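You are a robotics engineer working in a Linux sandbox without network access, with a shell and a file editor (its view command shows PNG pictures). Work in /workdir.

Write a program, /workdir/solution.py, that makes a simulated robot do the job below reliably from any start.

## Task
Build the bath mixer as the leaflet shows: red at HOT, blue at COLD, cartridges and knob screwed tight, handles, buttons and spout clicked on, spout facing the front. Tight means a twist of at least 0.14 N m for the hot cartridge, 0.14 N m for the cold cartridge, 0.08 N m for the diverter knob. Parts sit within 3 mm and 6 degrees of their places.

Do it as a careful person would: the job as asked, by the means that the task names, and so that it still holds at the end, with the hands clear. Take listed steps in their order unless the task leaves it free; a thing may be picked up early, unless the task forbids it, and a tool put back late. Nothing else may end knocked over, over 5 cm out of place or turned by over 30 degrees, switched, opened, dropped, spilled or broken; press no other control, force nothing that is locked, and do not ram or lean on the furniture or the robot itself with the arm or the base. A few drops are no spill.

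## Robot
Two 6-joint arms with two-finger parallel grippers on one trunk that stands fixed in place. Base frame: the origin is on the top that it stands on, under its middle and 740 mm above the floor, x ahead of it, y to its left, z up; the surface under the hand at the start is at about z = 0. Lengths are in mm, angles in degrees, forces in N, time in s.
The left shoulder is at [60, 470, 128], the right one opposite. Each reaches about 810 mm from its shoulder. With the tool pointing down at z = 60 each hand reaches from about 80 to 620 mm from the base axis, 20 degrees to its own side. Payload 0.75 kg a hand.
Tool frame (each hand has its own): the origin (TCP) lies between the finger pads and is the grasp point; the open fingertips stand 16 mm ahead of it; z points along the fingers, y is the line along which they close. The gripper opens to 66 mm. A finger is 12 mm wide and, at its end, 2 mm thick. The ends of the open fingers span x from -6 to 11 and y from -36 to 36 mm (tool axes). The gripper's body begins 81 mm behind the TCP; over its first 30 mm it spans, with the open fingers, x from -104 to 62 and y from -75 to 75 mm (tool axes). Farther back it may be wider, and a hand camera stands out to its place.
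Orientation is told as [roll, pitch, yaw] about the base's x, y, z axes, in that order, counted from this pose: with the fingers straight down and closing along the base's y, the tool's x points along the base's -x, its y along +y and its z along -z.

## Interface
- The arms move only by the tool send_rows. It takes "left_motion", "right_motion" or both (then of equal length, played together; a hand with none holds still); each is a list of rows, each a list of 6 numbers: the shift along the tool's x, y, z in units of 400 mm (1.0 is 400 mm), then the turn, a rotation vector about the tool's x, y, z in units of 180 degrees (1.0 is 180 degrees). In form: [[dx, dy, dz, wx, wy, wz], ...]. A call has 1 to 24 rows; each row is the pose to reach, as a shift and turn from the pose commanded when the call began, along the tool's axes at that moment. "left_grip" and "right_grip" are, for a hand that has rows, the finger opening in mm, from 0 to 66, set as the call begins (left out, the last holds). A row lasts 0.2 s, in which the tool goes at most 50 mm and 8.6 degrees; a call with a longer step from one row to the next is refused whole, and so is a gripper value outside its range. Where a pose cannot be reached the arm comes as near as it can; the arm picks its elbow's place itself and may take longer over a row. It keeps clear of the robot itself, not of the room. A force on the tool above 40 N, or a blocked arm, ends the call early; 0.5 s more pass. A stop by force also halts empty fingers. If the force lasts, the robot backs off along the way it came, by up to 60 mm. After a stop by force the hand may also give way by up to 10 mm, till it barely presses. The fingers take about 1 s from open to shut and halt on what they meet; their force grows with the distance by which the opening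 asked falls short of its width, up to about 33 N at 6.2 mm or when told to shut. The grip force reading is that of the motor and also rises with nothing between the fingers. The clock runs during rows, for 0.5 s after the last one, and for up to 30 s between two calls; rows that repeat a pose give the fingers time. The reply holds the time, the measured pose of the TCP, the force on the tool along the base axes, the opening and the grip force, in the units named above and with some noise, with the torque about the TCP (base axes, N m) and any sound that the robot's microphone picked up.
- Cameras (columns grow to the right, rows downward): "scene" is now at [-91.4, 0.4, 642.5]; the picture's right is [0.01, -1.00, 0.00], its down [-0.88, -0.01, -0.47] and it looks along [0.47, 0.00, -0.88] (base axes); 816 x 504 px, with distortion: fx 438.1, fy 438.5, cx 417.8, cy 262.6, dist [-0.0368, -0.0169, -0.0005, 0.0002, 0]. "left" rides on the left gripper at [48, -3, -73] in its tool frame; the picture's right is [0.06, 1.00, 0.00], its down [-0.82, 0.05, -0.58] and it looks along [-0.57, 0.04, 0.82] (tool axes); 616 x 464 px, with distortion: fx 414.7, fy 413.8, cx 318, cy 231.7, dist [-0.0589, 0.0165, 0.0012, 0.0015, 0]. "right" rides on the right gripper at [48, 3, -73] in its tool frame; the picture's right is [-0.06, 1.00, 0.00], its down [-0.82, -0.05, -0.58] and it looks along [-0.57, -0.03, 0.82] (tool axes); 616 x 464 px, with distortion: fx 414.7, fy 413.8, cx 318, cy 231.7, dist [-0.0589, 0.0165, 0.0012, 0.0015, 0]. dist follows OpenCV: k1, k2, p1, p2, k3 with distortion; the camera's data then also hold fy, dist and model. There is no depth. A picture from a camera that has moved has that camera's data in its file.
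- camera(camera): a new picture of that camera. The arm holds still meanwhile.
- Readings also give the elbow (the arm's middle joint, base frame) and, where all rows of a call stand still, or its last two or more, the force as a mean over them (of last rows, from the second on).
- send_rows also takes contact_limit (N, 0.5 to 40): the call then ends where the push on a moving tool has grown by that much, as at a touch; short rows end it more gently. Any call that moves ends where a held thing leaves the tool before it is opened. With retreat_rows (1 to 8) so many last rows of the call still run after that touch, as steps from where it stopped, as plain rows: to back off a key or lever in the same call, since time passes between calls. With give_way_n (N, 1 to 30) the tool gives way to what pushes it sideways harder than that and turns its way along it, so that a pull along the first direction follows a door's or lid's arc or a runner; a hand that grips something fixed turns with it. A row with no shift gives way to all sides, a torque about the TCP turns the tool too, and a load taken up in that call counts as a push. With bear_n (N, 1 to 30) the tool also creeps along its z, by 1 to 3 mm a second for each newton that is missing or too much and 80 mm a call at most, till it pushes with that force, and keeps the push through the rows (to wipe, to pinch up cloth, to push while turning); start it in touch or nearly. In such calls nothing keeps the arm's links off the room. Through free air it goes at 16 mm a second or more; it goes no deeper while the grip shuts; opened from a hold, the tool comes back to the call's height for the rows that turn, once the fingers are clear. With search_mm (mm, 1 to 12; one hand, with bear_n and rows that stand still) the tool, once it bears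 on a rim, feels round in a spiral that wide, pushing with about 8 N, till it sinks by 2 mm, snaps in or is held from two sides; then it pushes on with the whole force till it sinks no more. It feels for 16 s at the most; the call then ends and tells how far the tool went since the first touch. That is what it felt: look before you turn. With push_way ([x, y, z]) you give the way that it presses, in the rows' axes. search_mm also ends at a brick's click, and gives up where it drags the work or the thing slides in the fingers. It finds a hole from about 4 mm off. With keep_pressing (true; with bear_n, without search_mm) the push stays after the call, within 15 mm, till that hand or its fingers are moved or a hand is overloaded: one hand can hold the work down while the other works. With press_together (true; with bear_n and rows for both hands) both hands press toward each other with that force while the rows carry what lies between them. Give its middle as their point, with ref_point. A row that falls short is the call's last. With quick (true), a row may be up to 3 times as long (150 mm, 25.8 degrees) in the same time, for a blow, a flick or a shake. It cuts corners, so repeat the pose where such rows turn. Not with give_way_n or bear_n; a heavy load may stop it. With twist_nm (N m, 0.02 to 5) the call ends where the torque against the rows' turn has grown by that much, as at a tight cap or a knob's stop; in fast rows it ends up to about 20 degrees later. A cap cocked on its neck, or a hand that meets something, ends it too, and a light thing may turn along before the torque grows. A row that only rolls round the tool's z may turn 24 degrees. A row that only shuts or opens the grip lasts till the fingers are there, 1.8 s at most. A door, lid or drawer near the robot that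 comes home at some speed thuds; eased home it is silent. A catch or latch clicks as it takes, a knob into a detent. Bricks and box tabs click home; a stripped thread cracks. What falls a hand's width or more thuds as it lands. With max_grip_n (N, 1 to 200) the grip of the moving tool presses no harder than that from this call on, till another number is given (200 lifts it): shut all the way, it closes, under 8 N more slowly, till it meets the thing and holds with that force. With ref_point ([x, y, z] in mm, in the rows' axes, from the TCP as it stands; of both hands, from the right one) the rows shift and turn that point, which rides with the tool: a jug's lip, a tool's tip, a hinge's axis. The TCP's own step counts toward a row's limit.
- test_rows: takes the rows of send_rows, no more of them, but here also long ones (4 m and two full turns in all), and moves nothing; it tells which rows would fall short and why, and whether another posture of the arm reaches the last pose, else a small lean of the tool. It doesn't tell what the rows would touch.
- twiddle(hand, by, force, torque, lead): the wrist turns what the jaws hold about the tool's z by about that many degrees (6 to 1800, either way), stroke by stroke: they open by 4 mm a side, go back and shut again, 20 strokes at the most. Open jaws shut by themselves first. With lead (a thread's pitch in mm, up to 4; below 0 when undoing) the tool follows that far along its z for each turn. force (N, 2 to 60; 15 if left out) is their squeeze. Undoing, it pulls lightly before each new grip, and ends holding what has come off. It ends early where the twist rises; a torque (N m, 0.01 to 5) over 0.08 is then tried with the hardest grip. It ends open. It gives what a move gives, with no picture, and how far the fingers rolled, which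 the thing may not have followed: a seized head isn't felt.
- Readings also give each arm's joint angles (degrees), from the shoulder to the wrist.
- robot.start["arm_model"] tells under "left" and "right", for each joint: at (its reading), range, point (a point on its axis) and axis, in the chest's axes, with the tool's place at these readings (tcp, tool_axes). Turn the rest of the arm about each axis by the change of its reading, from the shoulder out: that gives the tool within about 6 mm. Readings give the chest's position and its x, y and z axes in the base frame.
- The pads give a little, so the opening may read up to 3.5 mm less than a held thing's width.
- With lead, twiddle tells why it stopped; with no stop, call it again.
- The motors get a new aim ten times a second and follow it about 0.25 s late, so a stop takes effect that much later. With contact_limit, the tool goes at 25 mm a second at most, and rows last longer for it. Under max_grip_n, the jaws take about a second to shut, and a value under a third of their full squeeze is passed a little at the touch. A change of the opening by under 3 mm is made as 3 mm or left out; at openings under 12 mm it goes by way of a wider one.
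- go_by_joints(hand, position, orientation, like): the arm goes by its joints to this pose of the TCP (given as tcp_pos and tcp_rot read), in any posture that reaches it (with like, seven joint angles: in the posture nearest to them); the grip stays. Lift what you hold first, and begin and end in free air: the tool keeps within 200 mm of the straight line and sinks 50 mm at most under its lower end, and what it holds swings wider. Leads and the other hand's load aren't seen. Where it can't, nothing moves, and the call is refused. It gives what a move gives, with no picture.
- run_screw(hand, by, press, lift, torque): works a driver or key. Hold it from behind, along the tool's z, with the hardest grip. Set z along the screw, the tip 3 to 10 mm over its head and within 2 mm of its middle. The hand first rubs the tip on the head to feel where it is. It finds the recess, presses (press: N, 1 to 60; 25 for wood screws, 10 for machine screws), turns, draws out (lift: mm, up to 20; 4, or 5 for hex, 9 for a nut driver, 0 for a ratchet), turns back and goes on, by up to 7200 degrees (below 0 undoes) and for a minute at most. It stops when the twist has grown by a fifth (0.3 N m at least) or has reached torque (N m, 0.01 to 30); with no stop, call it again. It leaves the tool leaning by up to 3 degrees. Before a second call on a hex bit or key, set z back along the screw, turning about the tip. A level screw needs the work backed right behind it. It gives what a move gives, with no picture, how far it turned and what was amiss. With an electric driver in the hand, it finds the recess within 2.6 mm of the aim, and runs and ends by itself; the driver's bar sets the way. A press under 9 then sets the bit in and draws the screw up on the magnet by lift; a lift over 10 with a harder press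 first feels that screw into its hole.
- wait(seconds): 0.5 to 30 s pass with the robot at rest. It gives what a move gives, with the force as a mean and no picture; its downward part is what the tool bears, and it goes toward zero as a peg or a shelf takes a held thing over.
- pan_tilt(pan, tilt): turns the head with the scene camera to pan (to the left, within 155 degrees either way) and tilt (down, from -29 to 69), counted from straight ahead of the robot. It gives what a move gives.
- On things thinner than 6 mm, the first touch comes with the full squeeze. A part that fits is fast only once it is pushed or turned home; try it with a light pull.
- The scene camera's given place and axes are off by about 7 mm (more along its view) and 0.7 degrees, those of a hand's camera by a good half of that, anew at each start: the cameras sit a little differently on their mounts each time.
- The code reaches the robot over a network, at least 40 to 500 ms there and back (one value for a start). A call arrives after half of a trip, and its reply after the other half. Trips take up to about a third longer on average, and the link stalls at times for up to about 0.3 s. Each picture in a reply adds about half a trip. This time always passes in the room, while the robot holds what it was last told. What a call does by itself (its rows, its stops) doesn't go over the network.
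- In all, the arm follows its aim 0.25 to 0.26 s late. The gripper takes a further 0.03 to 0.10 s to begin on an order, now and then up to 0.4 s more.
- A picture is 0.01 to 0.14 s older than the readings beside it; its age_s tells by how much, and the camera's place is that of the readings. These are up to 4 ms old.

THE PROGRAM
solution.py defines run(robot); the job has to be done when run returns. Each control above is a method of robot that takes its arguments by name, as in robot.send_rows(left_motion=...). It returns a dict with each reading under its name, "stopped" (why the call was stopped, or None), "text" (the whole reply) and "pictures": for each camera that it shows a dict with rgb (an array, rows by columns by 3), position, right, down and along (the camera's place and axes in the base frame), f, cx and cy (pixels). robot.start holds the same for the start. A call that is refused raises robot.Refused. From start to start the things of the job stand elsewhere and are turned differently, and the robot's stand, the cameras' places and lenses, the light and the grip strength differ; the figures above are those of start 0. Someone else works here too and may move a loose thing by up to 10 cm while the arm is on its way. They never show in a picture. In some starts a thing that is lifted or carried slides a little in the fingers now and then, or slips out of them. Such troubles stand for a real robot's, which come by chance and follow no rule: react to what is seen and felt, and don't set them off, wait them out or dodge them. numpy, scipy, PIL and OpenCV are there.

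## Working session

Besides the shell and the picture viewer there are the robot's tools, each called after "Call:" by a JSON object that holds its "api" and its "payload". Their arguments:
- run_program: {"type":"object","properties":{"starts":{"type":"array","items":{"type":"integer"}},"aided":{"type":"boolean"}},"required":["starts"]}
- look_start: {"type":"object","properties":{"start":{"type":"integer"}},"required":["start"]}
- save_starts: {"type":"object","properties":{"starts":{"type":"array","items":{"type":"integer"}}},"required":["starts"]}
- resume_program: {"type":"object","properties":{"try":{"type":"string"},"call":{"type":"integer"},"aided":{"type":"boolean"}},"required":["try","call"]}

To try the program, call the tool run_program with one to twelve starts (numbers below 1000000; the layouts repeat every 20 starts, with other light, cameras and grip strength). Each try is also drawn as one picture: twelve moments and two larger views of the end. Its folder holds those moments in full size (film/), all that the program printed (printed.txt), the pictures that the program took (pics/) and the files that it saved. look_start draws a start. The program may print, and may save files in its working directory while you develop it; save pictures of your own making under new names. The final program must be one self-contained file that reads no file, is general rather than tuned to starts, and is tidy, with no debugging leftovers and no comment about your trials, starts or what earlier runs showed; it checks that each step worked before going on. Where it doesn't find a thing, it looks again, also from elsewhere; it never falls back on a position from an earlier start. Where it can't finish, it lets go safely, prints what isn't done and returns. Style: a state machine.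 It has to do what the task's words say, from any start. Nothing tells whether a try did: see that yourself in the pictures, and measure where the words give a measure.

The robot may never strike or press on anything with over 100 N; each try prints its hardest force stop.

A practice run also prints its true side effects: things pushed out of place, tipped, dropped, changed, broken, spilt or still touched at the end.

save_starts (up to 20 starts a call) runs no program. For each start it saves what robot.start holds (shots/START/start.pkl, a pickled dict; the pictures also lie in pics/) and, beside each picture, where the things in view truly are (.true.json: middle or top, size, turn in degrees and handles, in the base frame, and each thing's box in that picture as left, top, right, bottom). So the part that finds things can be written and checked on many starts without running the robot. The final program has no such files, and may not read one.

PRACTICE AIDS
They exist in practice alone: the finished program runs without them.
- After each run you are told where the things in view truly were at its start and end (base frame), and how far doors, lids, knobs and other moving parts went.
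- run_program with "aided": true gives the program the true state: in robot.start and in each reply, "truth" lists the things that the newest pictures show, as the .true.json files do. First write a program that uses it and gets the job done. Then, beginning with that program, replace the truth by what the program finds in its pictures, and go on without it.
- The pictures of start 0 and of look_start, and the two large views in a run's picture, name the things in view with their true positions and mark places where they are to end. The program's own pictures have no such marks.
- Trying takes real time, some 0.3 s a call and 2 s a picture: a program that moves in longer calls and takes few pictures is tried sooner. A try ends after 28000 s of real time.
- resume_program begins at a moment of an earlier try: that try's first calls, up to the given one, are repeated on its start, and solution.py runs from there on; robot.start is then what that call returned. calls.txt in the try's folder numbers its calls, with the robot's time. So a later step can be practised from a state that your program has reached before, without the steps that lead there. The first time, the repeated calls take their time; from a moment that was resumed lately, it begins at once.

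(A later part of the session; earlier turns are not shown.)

View /workdir/pics/a.png

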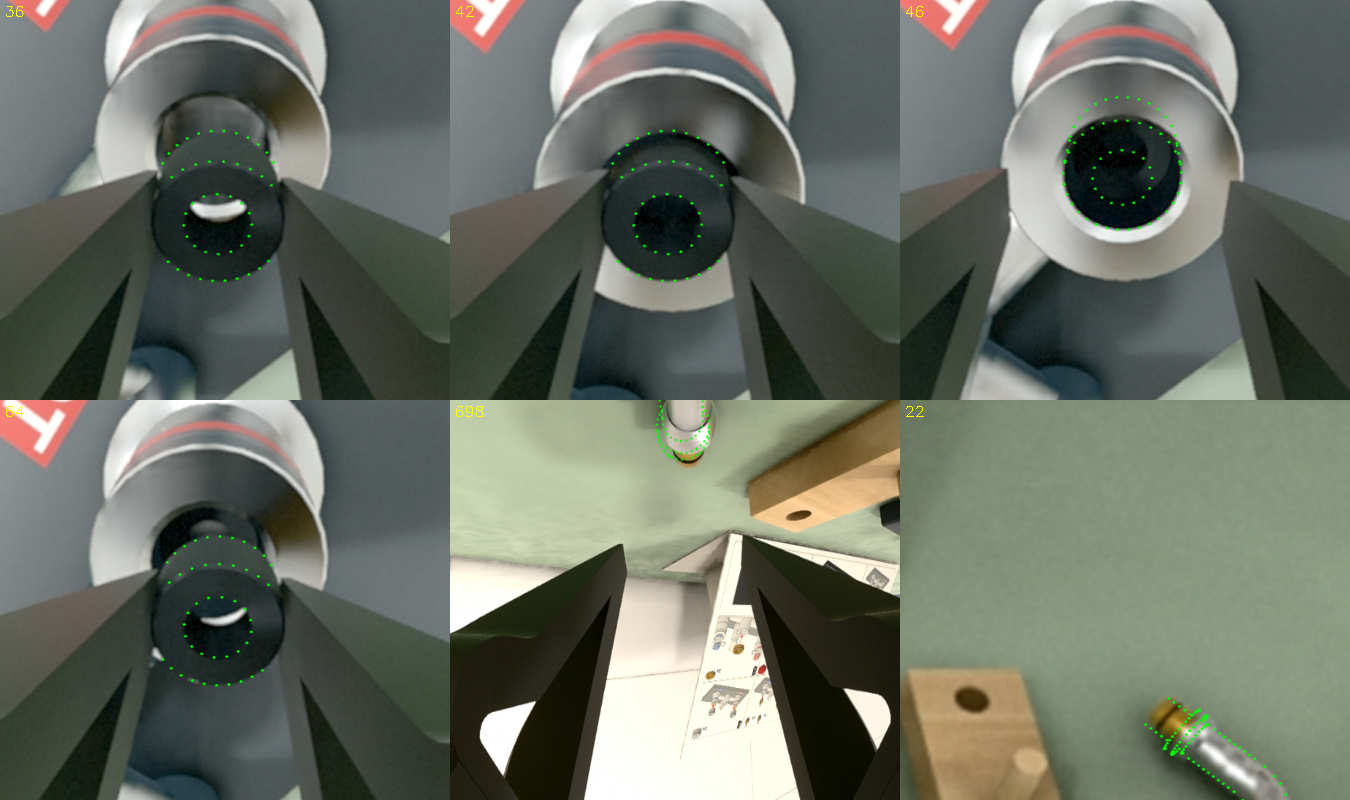

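```bash
cd /workdir/dev; wc -l src/*; cat src/00_head.py src/10_geometry.py src/20_vision.py
```

```text
   13 src/00_head.py
  215 src/10_geometry.py
  250 src/20_vision.py
   61 src/30_body.py
  138 src/35_parts.py
   67 src/36_finding.py
  258 src/40_arm.py
  112 src/50_table.py
   34 src/55_steps.py
  209 src/60_planning.py
  537 src/70_job.py
 1894 total
"""Builds the bath mixer of the leaflet with two soft arms and three cameras.

Lengths are in mm and angles in degrees. Things are found by fitting their outlines to the edges
in a picture. The mixer body is the gauge for everything else: it corrects the head camera and
calibrates both arms. The job itself is the state machine in class Job, at the end.
"""
from dataclasses import dataclass, field
from enum import Enum, auto
from functools import cached_property

import cv2
import numpy as np
from scipy.optimize import least_squares
# ---------------------------------------------------------------- geometry

X, Y, Z = np.eye(3)
DOWN = np.diag([-1.0, 1.0, -1.0])


def norm(v):
    return float(np.linalg.norm(v))


def unit(v):
    return np.asarray(v, float) / (norm(v) + 1e-12)


def wrap(angle, period=360.0):
    return (angle + period / 2) % period - period / 2


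def heading(v):
    return float(np.degrees(np.arctan2(v[1], v[0])))


def angle_between(a, b):
    return float(np.degrees(np.arccos(np.clip(unit(a) @ unit(b), -1, 1))))


def rotation(vector):
    """The matrix of a rotation vector."""
    return cv2.Rodrigues(np.radians(np.asarray(vector, float)))[0]


def rotation_vector(matrix):
    skew = np.array([matrix[2, 1] - matrix[1, 2], matrix[0, 2] - matrix[2, 0],
                     matrix[1, 0] - matrix[0, 1]]) / 2
    cosine = (np.trace(matrix) - 1) / 2
    if cosine < -0.99:
        return np.degrees(cv2.Rodrigues(matrix)[0].ravel())
    return unit(skew) * np.degrees(np.arctan2(norm(skew), cosine))


def turn_onto(a, b):
    """The smallest rotation that takes direction a to direction b."""
    return rotation(unit(np.cross(a, b)) * angle_between(a, b))


def orthonormal(matrix):
    u, _, vt = np.linalg.svd(np.asarray(matrix, float))
    return u @ vt


class Pose:
    """A position p and axes R (columns)."""

    def __init__(self, p=(0, 0, 0), R=np.eye(3)):
        self.p = np.array(p, float)
        self.R = np.array(R, float)

    @staticmethod
    def upright(p, yaw=0.0):
        return Pose(p, rotation(yaw * Z))

    def __matmul__(self, other):
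        return Pose(self.p + self.R @ other.p, self.R @ other.R)

    def __call__(self, points):
        return np.asarray(points, float) @ self.R.T + self.p

    def inv(self):
        return Pose(-self.R.T @ self.p, self.R.T)

    def shifted(self, by):
        return Pose(self.p + by, self.R)

    def turned(self, R, about):
        return Pose(about + R @ (self.p - about), R @ self.R)

    def toward(self, other, share):
        turn = rotation_vector(other.R @ self.R.T)
        return Pose(self.p + share * (other.p - self.p), rotation(share * turn) @ self.R)

    @property
    def yaw(self):
        return heading(self.R[:, 0])

    @property
    def tilt(self):
        return angle_between(self.R[:, 2], Z)


@dataclass
class Rod:
    """A solid cylinder from a to b."""
    a: np.ndarray
    b: np.ndarray
    r: float

    def __post_init__(self):
        self.a, self.b = np.array(self.a, float), np.array(self.b, float)
        self.length = norm(self.b - self.a)
        self.axis = (self.b - self.a) / self.length
        self.middle, self.bound = (self.a + self.b) / 2, np.hypot(self.length / 2, self.r)

    @staticmethod
    def post(r, z0, z1, x=0.0, y=0.0):
        return Rod([x, y, z0], [x, y, z1], r)

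    def at(self, pose):
        return Rod(pose(self.a), pose(self.b), self.r)

    def skin(self, spacing=12.0):
        """Points on its surface."""
        ring = corners(4 * int(2 * self.r / spacing + 1.5), self.r, 0) @ turn_onto(Z, self.axis + 1e-6 * X).T
        return np.vstack([at + ring for at in np.linspace(self.a, self.b, int(self.length / spacing) + 2)])

    def distance(self, points):
        along = (points - self.a) @ self.axis
        off = np.linalg.norm(points - self.a - along[:, None] * self.axis, axis=1) - self.r
        out = np.abs(along - self.length / 2) - self.length / 2
        return np.hypot(np.maximum(off, 0), np.maximum(out, 0)) + np.minimum(np.maximum(off, out), 0)

    def hides(self, points, eye):
        """Which of the points lie behind the rod, seen from the eye."""
        sight = eye - points
        sight /= np.linalg.norm(sight, axis=1)[:, None]
        height, climb = (points - self.a) @ self.axis, sight @ self.axis
        start = points - self.a - height[:, None] * self.axis
        across = sight - climb[:, None] * self.axis
        a, b = (across ** 2).sum(1) + 1e-12, (start * across).sum(1)
        root = np.sqrt(np.maximum(b * b - a * ((start ** 2).sum(1) - self.r ** 2), 0))
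        climb = np.where(np.abs(climb) < 1e-9, 1e-9, climb)
        ends = np.sort([-height / climb, (self.length - height) / climb], axis=0)
        enter = np.maximum(np.maximum((-b - root) / a, ends[0]), 0)
        return np.minimum((-b + root) / a, ends[1]) - enter > 1.5


@dataclass
class Box:
    """A solid box with its middle at pose."""
    pose: Pose
    half: tuple

    def __post_init__(self):
        self.middle, self.bound = self.pose.p, norm(self.half)

    def at(self, pose):
        return Box(pose @ self.pose, self.half)

    def skin(self, spacing=16.0):
        """Points on its surface."""
        steps = [np.linspace(-1, 1, int(2 * half / spacing) + 2) for half in self.half]
        grid = np.stack(np.meshgrid(*steps), -1).reshape(-1, 3)
        return self.pose(grid[np.abs(grid).max(1) == 1] * self.half)

    def distance(self, points):
        out = np.abs((points - self.pose.p) @ self.pose.R) - self.half
        return np.linalg.norm(np.maximum(out, 0), axis=1) + np.minimum(out.max(1), 0)

    def hides(self, points, eye):
        start = (points - self.pose.p) @ self.pose.R
        sight = (eye - points) @ self.pose.R
        sight /= np.linalg.norm(sight, axis=1)[:, None]
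        sight = np.where(np.abs(sight) < 1e-9, 1e-9, sight)
        ends = np.sort([(-start - self.half) / sight, (self.half - start) / sight], axis=0)
        return ends[1].min(1) - np.maximum(ends[0].max(1), 0) > 1.5


def gaps(points, solids, far=40.0):
    """The distance from the points to each solid, up to far."""
    low, high = points.min(0), points.max(0)
    middles = np.array([solid.middle for solid in solids]).reshape(-1, 3)
    near = np.linalg.norm(middles - middles.clip(low, high), axis=1) - [solid.bound for solid in solids] < far
    return np.array([min(solid.distance(points).min(), far) if close else far for solid, close in zip(solids, near)])


# A curve is an array with a point and its tangent in each row.

def circle(r, z, count=40, x=0.0, y=0.0):
    a = (np.arange(count) + 0.5) * 2 * np.pi / count
    return np.c_[x + r * np.cos(a), y + r * np.sin(a), z + 0 * a, -np.sin(a), np.cos(a), 0 * a]


def line(a, b, count=10, trim=0.08):
    a, b = np.array(a, float), np.array(b, float)
    share = np.linspace(trim, 1 - trim, count)[:, None]
    return np.c_[a + share * (b - a), np.tile(unit(b - a), (count, 1))]


def polygon(points, count=8, trim=0.12):
    return np.vstack([line(a, b, count, trim) for a, b in zip(points, np.roll(points, -1, 0))])


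def corners(count, r, z, turn=0.0):
    a = np.radians(turn + np.arange(count) * 360 / count)
    return np.c_[r * np.cos(a), r * np.sin(a), z + 0 * a]


def flanks(rod, eye, count=6, end_r=None):
    """The two lines that bound a rod (with end_r, a cone) for the eye."""
    to_eye = eye - rod.a
    to_eye = to_eye - rod.axis * (to_eye @ rod.axis)
    near = min(rod.r / (norm(to_eye) + 1e-9), 0.99)
    side = np.cross(rod.axis, unit(to_eye)) * np.sqrt(1 - near * near)
    spokes = [near * unit(to_eye) + sign * side for sign in (1, -1)]
    return np.vstack([line(rod.a + rod.r * s, rod.b + (end_r or rod.r) * s, count, 0.12) for s in spokes])


def placed(curve, pose):
    return np.c_[pose(curve[:, :3]), curve[:, 3:] @ pose.R.T]


def seen_past(curve, solids, eye):
    """The part of a curve that the solids do not hide."""
    for solid in solids:
        curve = curve[~solid.hides(curve[:, :3], eye)]
    return curve
# ---------------------------------------------------------------- pictures and outline fitting

DIRECTIONS = 12
PAD = 200       # blurred edge maps have this border, so that outlines may slide out of the picture


def ramp(values, low, high):
    return np.clip((values - low) / (high - low), 0, 1)


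def table_colour(rgb):
    """The colour of the green table top in a picture that shows a fair part of it."""
    pixels = rgb.reshape(-1, 3)[::7] + 1.0
    pixels = pixels[pixels[:, 1] > 45]
    red, blue = np.log(pixels[:, [0, 2]] / pixels[:, 1:2]).T
    plain = (red < 0.15) & (np.abs(blue + 0.2) < 0.45)
    pixels, tint = pixels[plain], (red + blue)[plain]
    level = np.percentile(tint, 15)
    for _ in range(4):
        level = np.median(tint[np.abs(tint - level) < 0.07])
    return np.median(pixels[np.abs(tint - level) < 0.07], axis=0)


class View:
    """A picture with the pose of its camera (x right, y down, z along)."""

    def __init__(self, picture, table=None):
        self.rgb = np.asarray(picture["rgb"])
        self.height, self.width = self.rgb.shape[:2]
        self.smooth = cv2.GaussianBlur(self.rgb.astype(np.float32), (0, 0), 0.8)
        axes = np.array([picture["right"], picture["down"], picture["along"]], float).T
        self.pose = Pose(picture["position"], orthonormal(axes))
        self.focal = np.array([picture["f"], picture.get("fy", picture["f"])], float)
        self.centre = np.array([picture["cx"], picture["cy"]], float) - 0.5
        self.dist = np.array(picture.get("dist", np.zeros(5)), float)
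        self.clear = np.ones((self.height, self.width), bool)
        self.table = table_colour(self.smooth) if table is None else table
        self.screens = []       # what stands between the camera and the table
        self._paints, self._energy = None, {}

    @property
    def eye(self):
        return self.pose.p

    def project(self, points):
        local = (np.asarray(points, float) - self.pose.p) @ self.pose.R
        depth = np.maximum(local[..., 2], 1.0)
        x, y = np.clip(local[..., 0] / depth, -1.6, 1.6), np.clip(local[..., 1] / depth, -1.6, 1.6)
        r2 = np.minimum(x * x + y * y, 2.0)
        k1, k2, p1, p2, k3 = self.dist
        radial = 1 + r2 * (k1 + r2 * (k2 + r2 * k3))
        bent = [x * radial + 2 * p1 * x * y + p2 * (r2 + 2 * x * x),
                y * radial + p1 * (r2 + 2 * y * y) + 2 * p2 * x * y]
        return np.stack(bent, -1) * self.focal + self.centre

    def rays(self, pixels):
        flat = (np.array(pixels, float).reshape(-1, 1, 2) - self.centre) / self.focal
        if not len(flat):
            return np.zeros((0, 3))
        flat = cv2.undistortPoints(flat, np.eye(3), self.dist).reshape(-1, 2)
        return np.c_[flat, np.ones(len(flat))] @ self.pose.R.T

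    def on_level(self, pixels, z):
        """Where the rays of these pixels meet the level z."""
        rays = self.rays(pixels)
        return self.eye + rays * ((z - self.eye[2]) / np.minimum(rays[:, 2], -1e-3))[:, None]

    def scale(self, point):
        """Pixels to a mm at that point."""
        return self.focal[0] / max((point - self.eye) @ self.pose.R[:, 2], 20.0)

    def shows(self, pixels, margin=3):
        inside = ((pixels > margin) & (pixels < np.array([self.width, self.height]) - 1 - margin)).all(1)
        column, row = np.round(pixels[inside]).astype(int).T
        inside[inside] = self.clear[row, column]
        return inside

    def paints(self):
        """For each paint a map, from 0 to 1, of how well the pixels match it."""
        if self._paints is None:
            ratio = np.log((self.smooth + 8) / (self.table + 8)).astype(np.float32)
            light, red, blue = ratio[..., 1], ratio[..., 0] - ratio[..., 1], ratio[..., 2] - ratio[..., 1]
            lit = ramp(ratio.max(2), -1.5, -1.0)
            plain = ramp(np.hypot(red - 0.1, blue - 0.1), 0.16, 0.09)
            self._paints = {
                "table": ramp(np.hypot(red, 0.7 * blue + 0.01), 0.1, 0.05) * lit,
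                "black": ramp(ratio.max(2), -0.8, -1.3),
                "chrome": plain * ramp(red + blue, 0.04, 0.13) * ramp(light, -1.7, -1.2),
                "white": plain * ramp(red + blue, 0.04, 0.12) * ramp(light, -0.1, 0.2),
                "brass": ramp(blue, -0.35, -0.6) * ramp(red, 0.1, 0.2) * ramp(red, 0.85, 0.65) * lit,
                "wood": ramp(np.hypot(red - 0.32, 0.6 * (blue + 0.22)), 0.2, 0.12) * lit,
                "red": ramp(red + 0.35 * np.minimum(blue, 0), 0.35, 0.6) * lit,
                "blue": ramp(blue - red, 0.2, 0.45) * ramp(blue, 0.1, 0.25) * ramp(ratio[..., 2], -1.6, -1.1)}
            self._paints["coloured"] = np.maximum(self._paints["red"], self._paints["blue"])
        return self._paints

    def match(self, paint, points):
        """How well those of the points that are in view match a paint."""
        pixels = self.project(points).reshape(-1, 2)
        column, row = np.round(pixels[self.shows(pixels, 1)]).astype(int).T
        return self.paints()[paint][row, column]

    def sample(self, paint, points):
        """A paint's map at a two-way array of points; 0 out of view."""
        pixels = self.project(points).astype(np.float32)
        return cv2.remap(self.paints()[paint], pixels, None, cv2.INTER_LINEAR)

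    def peaks(self, paint, blur):
        """The pixels where a paint is denser than around them, best first."""
        cover = self.paints()[paint] * self.clear
        density = cv2.GaussianBlur(cover, (0, 0), blur) - cv2.GaussianBlur(cover, (0, 0), 3 * blur)
        rows, columns = np.nonzero((density >= cv2.dilate(density, np.ones((2 * int(blur) + 3,) * 2)))
                                   & (density > 0.07))
        return np.c_[columns, rows][np.argsort(-density[rows, columns])]

    def patches(self, paint, least=4):
        """The middle pixels of the patches of a paint."""
        _, _, sizes, middles = cv2.connectedComponentsWithStats((self.paints()[paint] > 0.5).astype(np.uint8))
        return middles[1:][sizes[1:, cv2.CC_STAT_AREA] >= least]

    def trace(self, curve):
        """The pixels of a curve and its normals there."""
        pixels = self.project(curve[:, :3])
        along = self.project(curve[:, :3] + 0.1 * curve[:, 3:]) - pixels
        along /= np.linalg.norm(along, axis=1)[:, None] + 1e-12
        return pixels, np.c_[along[:, 1], -along[:, 0]]

    def energy(self, blur=0.0):
        """For each direction a map, from 0 to 1, of how clearly an edge runs across it."""
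        if blur not in self._energy and blur:
            self._energy[blur] = [np.pad(cv2.GaussianBlur(m, (0, 0), blur), PAD) for m in self.energy()]
        elif blur not in self._energy:
            gx, gy = cv2.Sobel(self.smooth, -1, 1, 0) / 8, cv2.Sobel(self.smooth, -1, 0, 1) / 8
            xx, xy, yy = [cv2.transform(m, np.ones((1, 3)) / 3) for m in (gx * gx, gx * gy, gy * gy)]
            maps = []
            for a in np.arange(DIRECTIONS) * np.pi / DIRECTIONS:
                c, s = float(np.cos(a)), float(np.sin(a))
                across = np.maximum(xx * c * c + 2 * xy * c * s + yy * s * s, 0)
                edge = np.maximum(np.sqrt(across) - 2 * np.sqrt(np.maximum(xx + yy - across, 0)) - 0.5, 0)
                maps.append(edge / (edge + 3) * self.clear)
            self._energy[blur] = maps
        return self._energy[blur]

    def nearest_edges(self, pixels, normals, reach):
        """The offset along each normal to the likeliest edge within reach, and its strength."""
        steps = np.arange(-reach - 1, reach + 1.01, 0.5)
        along = np.c_[-normals[:, 1], normals[:, 0]]
        profile = 0
        for aside in (-1, 0, 1):
            at = (pixels + aside * along)[:, None] + steps[None, :, None] * normals[:, None]
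            profile = profile + cv2.remap(self.smooth, at.astype(np.float32), None, cv2.INTER_CUBIC,
                                          borderMode=cv2.BORDER_REPLICATE) / 3
        slope = np.sqrt(((profile[:, 2:] - profile[:, :-2]) ** 2).mean(2))
        before, here, after = slope[:, :-2], slope[:, 1:-1], slope[:, 2:]
        steps = steps[2:-2]
        peaks = here * ((here >= before) & (here > after))
        merit = peaks / (peaks + 4) * np.exp(-0.5 * (steps / (0.7 * reach)) ** 2)
        best = np.arange(len(pixels)), merit.argmax(1)
        bend = np.minimum(before[best] - 2 * here[best] + after[best], -1e-6)
        return steps[best[1]] + np.clip(0.25 * (before[best] - after[best]) / bend, -0.5, 0.5), peaks[best]


@dataclass
class Fit:
    """A fitted pose, the share of the outline that lies on edges, and how firm the fit is."""
    pose: Pose
    support: float = 0.0
    count: int = 0
    information: np.ndarray = None


def direction_bins(normals):
    return np.round(np.arctan2(normals[:, 1], normals[:, 0]) * DIRECTIONS / np.pi).astype(int) % DIRECTIONS


def outline_at(view, outline, pose, screens=()):
    return seen_past(placed(outline(pose.inv()(view.eye)), pose), screens, view.eye)


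def search(view, outline, guesses, reach, screens=(), blur=1.5, keep=1, level=False):
    """Slides each guessed pose up to reach pixels over the picture; gives the best poses.

    They keep their distance from the camera or, with level, their height.
    """
    reach = min(int(reach), PAD // 2)
    size, maps = 2 * reach + 1, view.energy(blur)
    offsets = np.arange(-reach, reach + 1) / (reach + 1e-9)
    favour = 1 - 0.08 * (offsets[:, None] ** 2 + offsets[None] ** 2)
    found = []
    for guess in guesses:
        curve = outline_at(view, outline, guess, screens)
        pixels, normals = view.trace(curve)
        near = ((pixels > -reach) & (pixels < np.array([view.width, view.height]) - 1 + reach)).all(1)
        if near.sum() < 8:
            continue
        score = np.zeros((size, size), np.float32)
        for (u, v), k in zip(np.round(pixels[near]).astype(int) + PAD - reach, direction_bins(normals[near])):
            score += maps[k][v:v + size, u:u + size]
        score *= favour / len(curve)
        middle = curve[near, :3].mean(0)
        depth = (middle - view.eye) @ view.pose.R[:, 2]
        for _ in range(keep):
            v, u = np.unravel_index(score.argmax(), score.shape)
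            pixel = view.project(middle) + [u - reach, v - reach]
            there = view.on_level(pixel, middle[2])[0] if level else view.eye + view.rays(pixel)[0] * depth
            found.append((float(score[v, u]), guess.shifted(there - middle)))
            score[max(v - 8, 0):v + 9, max(u - 8, 0):u + 9] = 0
    return [pose for _, pose in sorted(found, key=lambda item: -item[0])[:keep]]


def refine(view, outline, pose, shift, turn, screens=(), reaches=(5, 3, 2), prior=None, pivot=None):
    """Pulls an outline onto the nearest edges.

    shift and turn tell how far the pose may be off the prior, along and about the axes of the
    view's frame; it turns about the pivot.
    """
    prior = prior or pose
    anchor = np.zeros(3) if pivot is None else prior.inv()(pivot)
    stiffness = 1 / np.r_[np.broadcast_to(shift, 3), np.broadcast_to(turn, 3)].clip(1e-3) ** 2
    fit = Fit(pose)
    for reach in reaches:
        curve = outline_at(view, outline, pose, screens)
        pixels, normals = view.trace(curve)
        shown = view.shows(pixels)
        if shown.sum() < 8:
            return Fit(pose)
        points, pixels, normals = pose.inv()(curve[shown, :3]), pixels[shown], normals[shown]
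        offsets, strength = view.nearest_edges(pixels, normals, reach)
        edges = pixels + offsets[:, None] * normals
        for _ in range(3):
            world, centre = pose(points), pose(anchor)
            now = view.project(world)
            miss = ((now - edges) * normals).sum(1)
            slope = np.stack([((view.project(world + 0.01 * axis) - now) * normals).sum(1) / 0.01
                              for axis in (X, Y, Z)], 1)
            jacobian = np.c_[slope, np.radians(np.cross(world - centre, slope))]
            weight = (strength > 2) * strength / (strength + 3) / (1 + (miss / (reach / 4)) ** 2)
            information = jacobian.T @ (jacobian * weight[:, None])
            drift = np.r_[centre - prior(anchor), rotation_vector(pose.R @ prior.R.T)]
            step = -np.linalg.solve(information + np.diag(stiffness),
                                    jacobian.T @ (miss * weight) + stiffness * drift)
            pose = pose.turned(rotation(step[3:]), centre).shifted(step[:3])
        column, row = np.round(edges).astype(int).clip(0, [view.width - 1, view.height - 1]).T
        clarity = np.array([view.energy()[k][v, u] for k, v, u in zip(direction_bins(normals), row, column)])
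        fit = Fit(pose, float(np.mean((np.abs(miss) < 1.0) & (clarity > 0.25))), len(miss), information)
    return fit


def nearer_and_farther(view, poses, depths):
    return [pose.shifted(unit(pose.p - view.eye) * depth) for pose in poses for depth in depths]
```

```bash
cd /workdir/dev; cat src/30_body.py src/35_parts.py src/36_finding.py
```

```text
# ---------------------------------------------------------------- the mixer body
# Its frame lies on the table under the middle of the plate, with x to the back and y to HOT.

PLATE = Box(Pose([0, 0, 11]), (72.5, 150, 11))
PLATE_TOP, PORT_TOP = 22.0, 78.0
PORTS = {"hot": (-12.5, 90.0), "hub": (-12.5, 0.0), "cold": (-12.5, -90.0)}
DIVERTER, DIVERTER_TOP, STUD_TOP = (42.5, 0.0), 69.0, 83.0
BODY_SOLIDS = [Rod.post(20.9, 22, PORT_TOP, *at) for at in PORTS.values()] + [
    Rod([-12.5, -90, 44], [-12.5, 90, 44], 13), Rod([-12.5, 0, 46], [42.5, 0, 46], 9),
    Rod.post(12, 30, DIVERTER_TOP, *DIVERTER)]


def label_corners(side):
    return np.array([[-66.5, 68 * side, 22.2], [-48.5, 68 * side, 22.2],
                     [-48.5, 112.1 * side, 22.2], [-66.5, 112.1 * side, 22.2]])


def body_outline(eye):
    curves = [circle(12, DIVERTER_TOP, 24, *DIVERTER),
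              flanks(Rod.post(2.9, 71, STUD_TOP - 1, *DIVERTER), eye, 4)]
    for name, at in PORTS.items():
        curves += [circle(20.8, PORT_TOP, 40, *at), circle(12, PORT_TOP, 24, *at)]
        if name != "hub":
            curves += [circle(27, 25.8, 40, *at), circle(21.15, 58, 48, *at), circle(21.15, 64, 48, *at),
                       polygon(label_corners(np.sign(at[1])), 7)]
    rounding = 3.3
    for out, along, far, long, count in ((X, Y, 72.5, 150, 28), (-X, Y, 72.5, 150, 28),
                                         (Y, X, 150, 72.5, 14), (-Y, X, 150, 72.5, 14)):
        if eye @ out < far - 10:
            middle = out * (far - rounding) + Z * (22 - rounding)
            edge = flanks(Rod(middle - along * long * 1.2, middle + along * long * 1.2, rounding), eye, count)
            curves.append(edge[edge[:, :3] @ out > far - rounding])
    bores = [circle(10.5, PORT_TOP - 1.5, 24, *at) for at in PORTS.values()]
    return np.vstack([seen_past(np.vstack(curves), BODY_SOLIDS, eye)] + bores)


def fit_body(view, outline, body, doubt, screens=()):
    """Fits the body in a hand's picture; doubt is by how many degrees the hand may be off."""
    along = view.pose.R[:, 2]
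    spread = np.linspace(-doubt, doubt, 2 * int(doubt / 2) + 1) if doubt >= 2 else [0]
    guesses = [body.turned(rotation(spin * along), view.eye).shifted(3 * depth * along)
               for spin in spread for depth in spread]
    fits = [refine(view, outline, guess, 3 * doubt, doubt, screens, (7, 5, 3, 2), body, view.eye)
            for guess in search(view, outline, guesses, 10 + 14 * doubt, screens, 2.0, 2)]
    best = max(fits, key=lambda fit: fit.support, default=Fit(body))
    return refine(view, outline, best.pose, 10 * doubt, 3 * doubt, screens, (2,), body)


def find_body(view, outline):
    """Finds the body in the head's picture, from a red and a blue patch as far apart as its labels."""
    guesses = []
    for hot in view.on_level(view.patches("red"), 22):
        for cold in view.on_level(view.patches("blue"), 22):
            if abs(norm(hot - cold) - 180) < 35:
                front = Pose.upright((hot + cold) / 2 * [1, 1, 0], heading(hot - cold) - 90)
                guesses += [(front @ Pose.upright([57.5, 0, 0], turn)) for turn in (-3, 0, 3)]
    plate = np.array([[x, y, 22] for x in (-35, 30, 60) for y in (-135, -45, 45, 135)])
    guesses = [guess for guess in guesses if np.sum(view.match("table", guess(plate))) < 5]
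    fits = [refine(view, outline, guess, (30, 30, 7), (0.5, 0.5, 5), view.screens, (4, 3, 2, 1.5))
            for guess in search(view, outline, guesses, 16, view.screens, keep=3)]
    return max(fits, key=lambda fit: fit.support * fit.count, default=Fit(Pose()))
# ---------------------------------------------------------------- the loose things
# A thing's frame lies at the foot of its axis, with z up as it is mounted.

RED, BLUE = 1, -1


@dataclass(eq=False)
class Shape:
    """What a thing looks like and how it is held."""
    name: str
    height: float
    radius: float
    solids: list
    edges: list                 # curves that are fixed on it
    rounds: list                # rods, with their end radius, whose flanks show
    paints: dict                # for each of its paints, points that have it
    marked: np.ndarray = None   # points that are red or blue
    period: float = 0.0         # turned by this angle it looks the same; 0 if it is round
    width: float = 0.0          # between the jaws
    tips: float = 0.0           # how high on it the fingertips are
    seat: float = 3.4           # where along the tool's x its axis lies
    jaws: float = 0.0           # the tool's yaw on it, give or take the period
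    crown: tuple = ()           # the opening and the height at which fingertips can push it down
    fallen: tuple = ()          # rotation vectors that tip it into the other ways it can lie

    def outline(self, eye):
        curves = self.edges + [flanks(rod, eye, max(2, int(rod.length / 4)), end_r) for rod, end_r in self.rounds]
        return seen_past(np.vstack(curves), self.solids, eye)

    def at(self, pose):
        return [solid.at(pose) for solid in self.solids]

    @cached_property
    def hull(self):
        return np.vstack([solid.skin() for solid in self.solids])

    def resting(self, R, level=0.0):
        """Its pose over the origin when it lies on that level with these axes."""
        return Pose(Z * (level - (self.hull @ R.T)[:, 2].min()), R)


def spokes(points):
    return [(Rod(a * [0.42, 0.42, 1], a, 3.6), 5.25) for a in points]


def bend(x, z, r, start):
    a = np.radians(start + np.linspace(0, 90, 5))
    return np.c_[x + r * np.cos(a), 0 * a, z + r * np.sin(a)]


def slab(name, length, width, height, posts=(), holes=()):
    """A wooden block."""
    top = np.array([[1, 1, 0], [-1, 1, 0], [-1, -1, 0], [1, -1, 0]]) * [length / 2, width / 2, 0] + height * Z
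    solid = Box(Pose(height / 2 * Z), (length / 2 - 0.8, width / 2 - 0.8, height / 2 - 0.8))
    margins = [[x, y, height] for x in np.linspace(-0.42, 0.42, 7) * length for y in (-0.36 * width, 0.36 * width)]
    edges = [polygon(top, 14), polygon(top * [1, 1, 0], 10)] + list(holes)
    edges += [circle(post.r, post.b[2], 12, *post.b[:2]) for post in posts]
    return Shape(name, height, length / 2, [solid, *posts], edges, [(post, None) for post in posts],
                 {"wood": np.array(margins)}, period=360 if posts else 180)


SEAT = Shape("valve seat", 12, 10, [Rod.post(9.65, 0, 12)],
             [circle(9.75, 12, 32), circle(9.75, 0.4, 32), circle(4.9, 12, 16)], [(Rod.post(9.75, 0, 12), None)],
             {"black": corners(8, 6, 8)}, width=19.5, tips=6, fallen=(90 * Y,))
SHROUD = Shape("shroud", 28, 21, [Rod.post(20.4, 0, 28)],
               [circle(20.7, 28, 48), circle(5.1, 28, 20), circle(21, 0.5, 24), circle(21, 22.1, 24)],
               [(Rod.post(21, 0, 28), None)],
               {"chrome": np.vstack([corners(8, 11, 28), corners(12, 17, 28)])}, width=42, tips=12,
               crown=(22, 28), fallen=(90 * Y, 180 * Y))
COLLAR = Shape("collar", 11, 19.5, [Rod(a, a + 11 * Z, 4.2) for a in corners(20, 15, 0)],
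               [circle(19.3, 10.5, 48), circle(19.5, 0.3, 32), circle(12.1, 11, 24), circle(10.6, 9.5, 24)], [],
               {"brass": corners(12, 15.5, 9)}, width=39, tips=4)
KNOB = Shape("diverter knob", 29, 14, [Rod.post(13.1, 18, 29), Rod.post(7, 0, 18)],
             [polygon(corners(12, 13.75, 29), 3, 0.2), polygon(corners(12, 13.75, 18), 3, 0.2)], [],
             {"white": np.vstack([corners(4, 3, 26), corners(8, 9, 26)])},
             period=30, width=27, tips=17, seat=0, jaws=15, fallen=(68 * Y, 90 * Y, 180 * Y))
CARTRIDGE = Shape("cartridge", 58, 14,
                  [Rod.post(11.9, 17, 31), Rod.post(3.9, 31, 57), Rod.post(13.1, 12, 17), Rod.post(9.7, 0, 12)],
                  [polygon(corners(6, 13.85, 31, 30), 7), polygon(corners(6, 13.85, 17.1, 30), 4),
                   circle(13.25, 12, 32), circle(2.8, 58, 8)]
                  + [line(a, a + 14 * Z, 2, 0.3) for a in corners(6, 13.85, 17, 30)], [(Rod.post(4, 31, 56), None)],
                  {"brass": np.vstack([corners(8, 8, 27), [[0, 0, 38], [0, 0, 48]]])}, corners(24, 13.3, 14),
                  period=60, width=24, tips=21, seat=0, jaws=30, fallen=(90 * Y,))
HANDLE = Shape("handle", 27, 29,
               [Rod.post(10.8, 0, 27)] + [Rod(s.a, s.b * [1.1, 1.1, 1], 3.6) for s, _ in spokes(corners(4, 26, 19.6))],
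               [circle(10.9, 27, 40), circle(5.5, 27, 20), circle(11.5, 1.3, 24), circle(11.5, 8, 24)]
               + [line(a - b, a + b, 3, 0) for a, b in zip(corners(4, 28.6, 20.5), corners(4, 1.3, 0, 90))],
               spokes(corners(4, 26, 19.6)),
               {"chrome": np.vstack([corners(4, r, 22) for r in (15, 19, 23)] + [corners(4, 8.3, 27, 45)])},
               corners(24, 11.5, 4.5), period=90, width=22, tips=12, seat=3.9, jaws=45, crown=(13, 27))
BUTTON = Shape("button", 17, 10.5, [Rod.post(10, 7, 16), Rod.post(4.5, 0, 7)],
               [circle(10.5, 15.5, 32), circle(9, 17, 16), circle(10.5, 7, 32)], [(Rod.post(10.5, 7, 15.5), None)],
               {"coloured": np.vstack([corners(3, 2, 14), corners(6, 6, 14)])}, corners(6, 5, 14),
               width=21, tips=9, crown=(6, 17))

PIPE = np.vstack([[0, 0, 32], bend(-27, 70, 27.3, 0), bend(-71.5, 80.5, 16.7, 90), [-88, 0, 67]])
SPOUT = Shape("spout", 108, 30,
              [Rod(a, b, 10.3) for a, b in zip(PIPE, PIPE[1:])] + [Rod.post(14.3, 22, 27.5), Rod.post(9.7, 0, 32)],
              [circle(15, 22, 32), circle(15, 27.5, 32), circle(11.2, 31.5, 24), circle(11, 67, 24, -88)],
              [(Rod(a, b, 11), None) for a, b in zip(PIPE, PIPE[1:])] + [(Rod.post(10, 1, 22), None)],
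              {"chrome": np.vstack([PIPE[3:9], line(PIPE[5], PIPE[6], 4)[:, :3]]),
               "brass": np.vstack([corners(3, 3, 4), corners(3, 3, 17)])},
              period=360, width=22, tips=38, jaws=180, crown=(24, 29), fallen=(92 * X, -92 * X))

CARTRIDGE_BLOCK = slab("cartridge block", 200, 60, 18)
SPOUT_BLOCK = slab("spout block", 130, 70, 27, [Rod.post(9, 27, 72, -46)], [circle(10.5, 27, 16, 42)])
NESTS = {CARTRIDGE_BLOCK: {CARTRIDGE: 6, BUTTON: 11}, SPOUT_BLOCK: {SPOUT: 5}}     # how high parts stand in them
SPOUT_NEST = Pose([42, 0, 5])
STOCK = {CARTRIDGE_BLOCK: 1, SPOUT_BLOCK: 1, SPOUT: 1, CARTRIDGE: 2, BUTTON: 2, COLLAR: 1, KNOB: 1,
         SEAT: 2, SHROUD: 2, HANDLE: 2}


@dataclass(eq=False)
class Thing:
    shape: Shape
    pose: Pose
    score: float = 0.0          # how well it matched the picture, from 0 to 1
    support: float = 0.0        # the share of its outline that lay on edges
    redness: float = 0.0        # above 0 if it looks marked red, below if blue
    colour: int = 0             # RED or BLUE once a hand camera has seen the mark
    moves: int = 0              # how often it has been set down on the way

    def note_colour(self, redness):
        self.redness = redness
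        if abs(redness) > 0.1:
            self.colour = RED if redness > 0 else BLUE

    @property
    def evidence(self):
        return self.support + min(abs(self.redness), 0.3) / 2

    @property
    def solids(self):
        return self.shape.at(self.pose)

    @property
    def middle(self):
        return self.pose((self.shape.hull.min(0) + self.shape.hull.max(0)) / 2)
# ---------------------------------------------------------------- finding things in a picture

def judged(view, shape, fit, screens=()):
    """The thing that a fit stands for, scored by its edges and by those paints that can be seen."""
    matches = [view.match(paint, seen_past(fit.pose(points), screens, view.eye))
               for paint, points in shape.paints.items()]
    shares = [match.mean() for match in matches if len(match) > 2]
    shown = min(1.0, fit.count / len(outline_at(view, shape.outline, fit.pose)) / 0.55)
    thing = Thing(shape, fit.pose, shown * fit.support * float(np.mean(shares or [0])), shown * fit.support)
    if shape.marked is not None:
        marks = fit.pose(shape.marked)
        thing.redness = float(np.sum(view.match("red", marks) - view.match("blue", marks))) / len(marks)
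    return thing


def fit_thing(view, shape, guesses, reach, screens=(), shift=(6, 6, 2), turn=(0.7, 0.7, 8), level=True, keep=3):
    """The best fit of a thing within reach, in mm, of the guessed poses."""
    pixels = max(reach * view.scale(guesses[0].p), 3)
    fits = [refine(view, shape.outline, guess, shift, turn, screens, (4, 3, 2))
            for guess in search(view, shape.outline, guesses, pixels, screens, keep=keep, level=level)]
    return max((judged(view, shape, fit, screens) for fit in fits), default=Thing(shape, guesses[0]),
               key=lambda thing: thing.score + thing.evidence)


def spot(view, shape, paint, lies, levels, screens, most=10):
    """Fits of a shape wherever one of its paints shows.

    lies are the axes that it may have, apart from its yaw. levels gives, for points, the level
    that it would rest on there, or nan where it cannot be.
    """
    core, size = shape.paints[paint].mean(0), np.ptp(shape.paints[paint], axis=0).max() / 2
    pixels = view.peaks(paint, 0.55 * min(size, 25) * view.scale(view.on_level(view.centre, 0)[0]))
    points = view.on_level(pixels, shape.resting(lies[0])(core)[2])
    seeds = np.c_[points + levels(points)[:, None] * Z, pixels, levels(points)]
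    seeds = seen_past(seeds[np.isfinite(seeds[:, 5])], screens, view.eye)
    yaw_step = min(15, 350 / np.linalg.norm(shape.hull - core, axis=1).max())
    found = []
    while len(seeds) and len(found) < most:
        guesses = []
        for R in lies:
            for yaw in np.arange(0, (shape.period if abs(R[2, 2]) > 0.99 else 360) or 1, yaw_step):
                pose = shape.resting(rotation(yaw * Z) @ R, seeds[0, 5])
                guesses.append(pose.shifted(view.on_level(seeds[0, 3:5], pose(core)[2])[0] - pose(core)))
        found.append(fit_thing(view, shape, guesses, 5 + 0.6 * size, screens))
        seeds = seeds[np.linalg.norm(seeds[:, :3] - seeds[0, :3], axis=1) > 6 + size / 2]
    return found


def leaflet_solids(pose):
    board = Pose([67, 0, 132.5], rotation(26.8 * Y))
    return [Box(board, (3, 210, 149)).at(pose), Box(Pose([140, 0, 80]), (53, 210, 80)).at(pose)]


def find_leaflet(view):
    """The middle of the leaflet's lower edge: white above it, the table in front and beside it."""
    board = np.array([[0.5 * z, y, z] for z in (5, 14) for y in np.linspace(-200, 200, 9)]
                     + [[0.5 * z, y, z] for z in (30, 50) for y in (-200, 200)])
    around = np.array([[x, y, 0] for x in (-8, -20) for y in np.linspace(-200, 200, 9)]
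                      + [[x, y, 0] for x in (0, -10) for y in (-225, 225)])
    places = np.mgrid[300:800:6, -500:500:8, 0:1].reshape(3, -1).T
    best = 0.6, None
    for yaw in range(-30, 31, 3):
        score = sum(view.sample(paint, places[:, None] + Pose.upright([0, 0, 0], yaw)(points)).mean(1)
                    for paint, points in (("white", board), ("table", around))) / 2
        if score.max() > best[0]:
            best = score.max(), Pose.upright(places[score.argmax()], yaw)
    return best[1]
```

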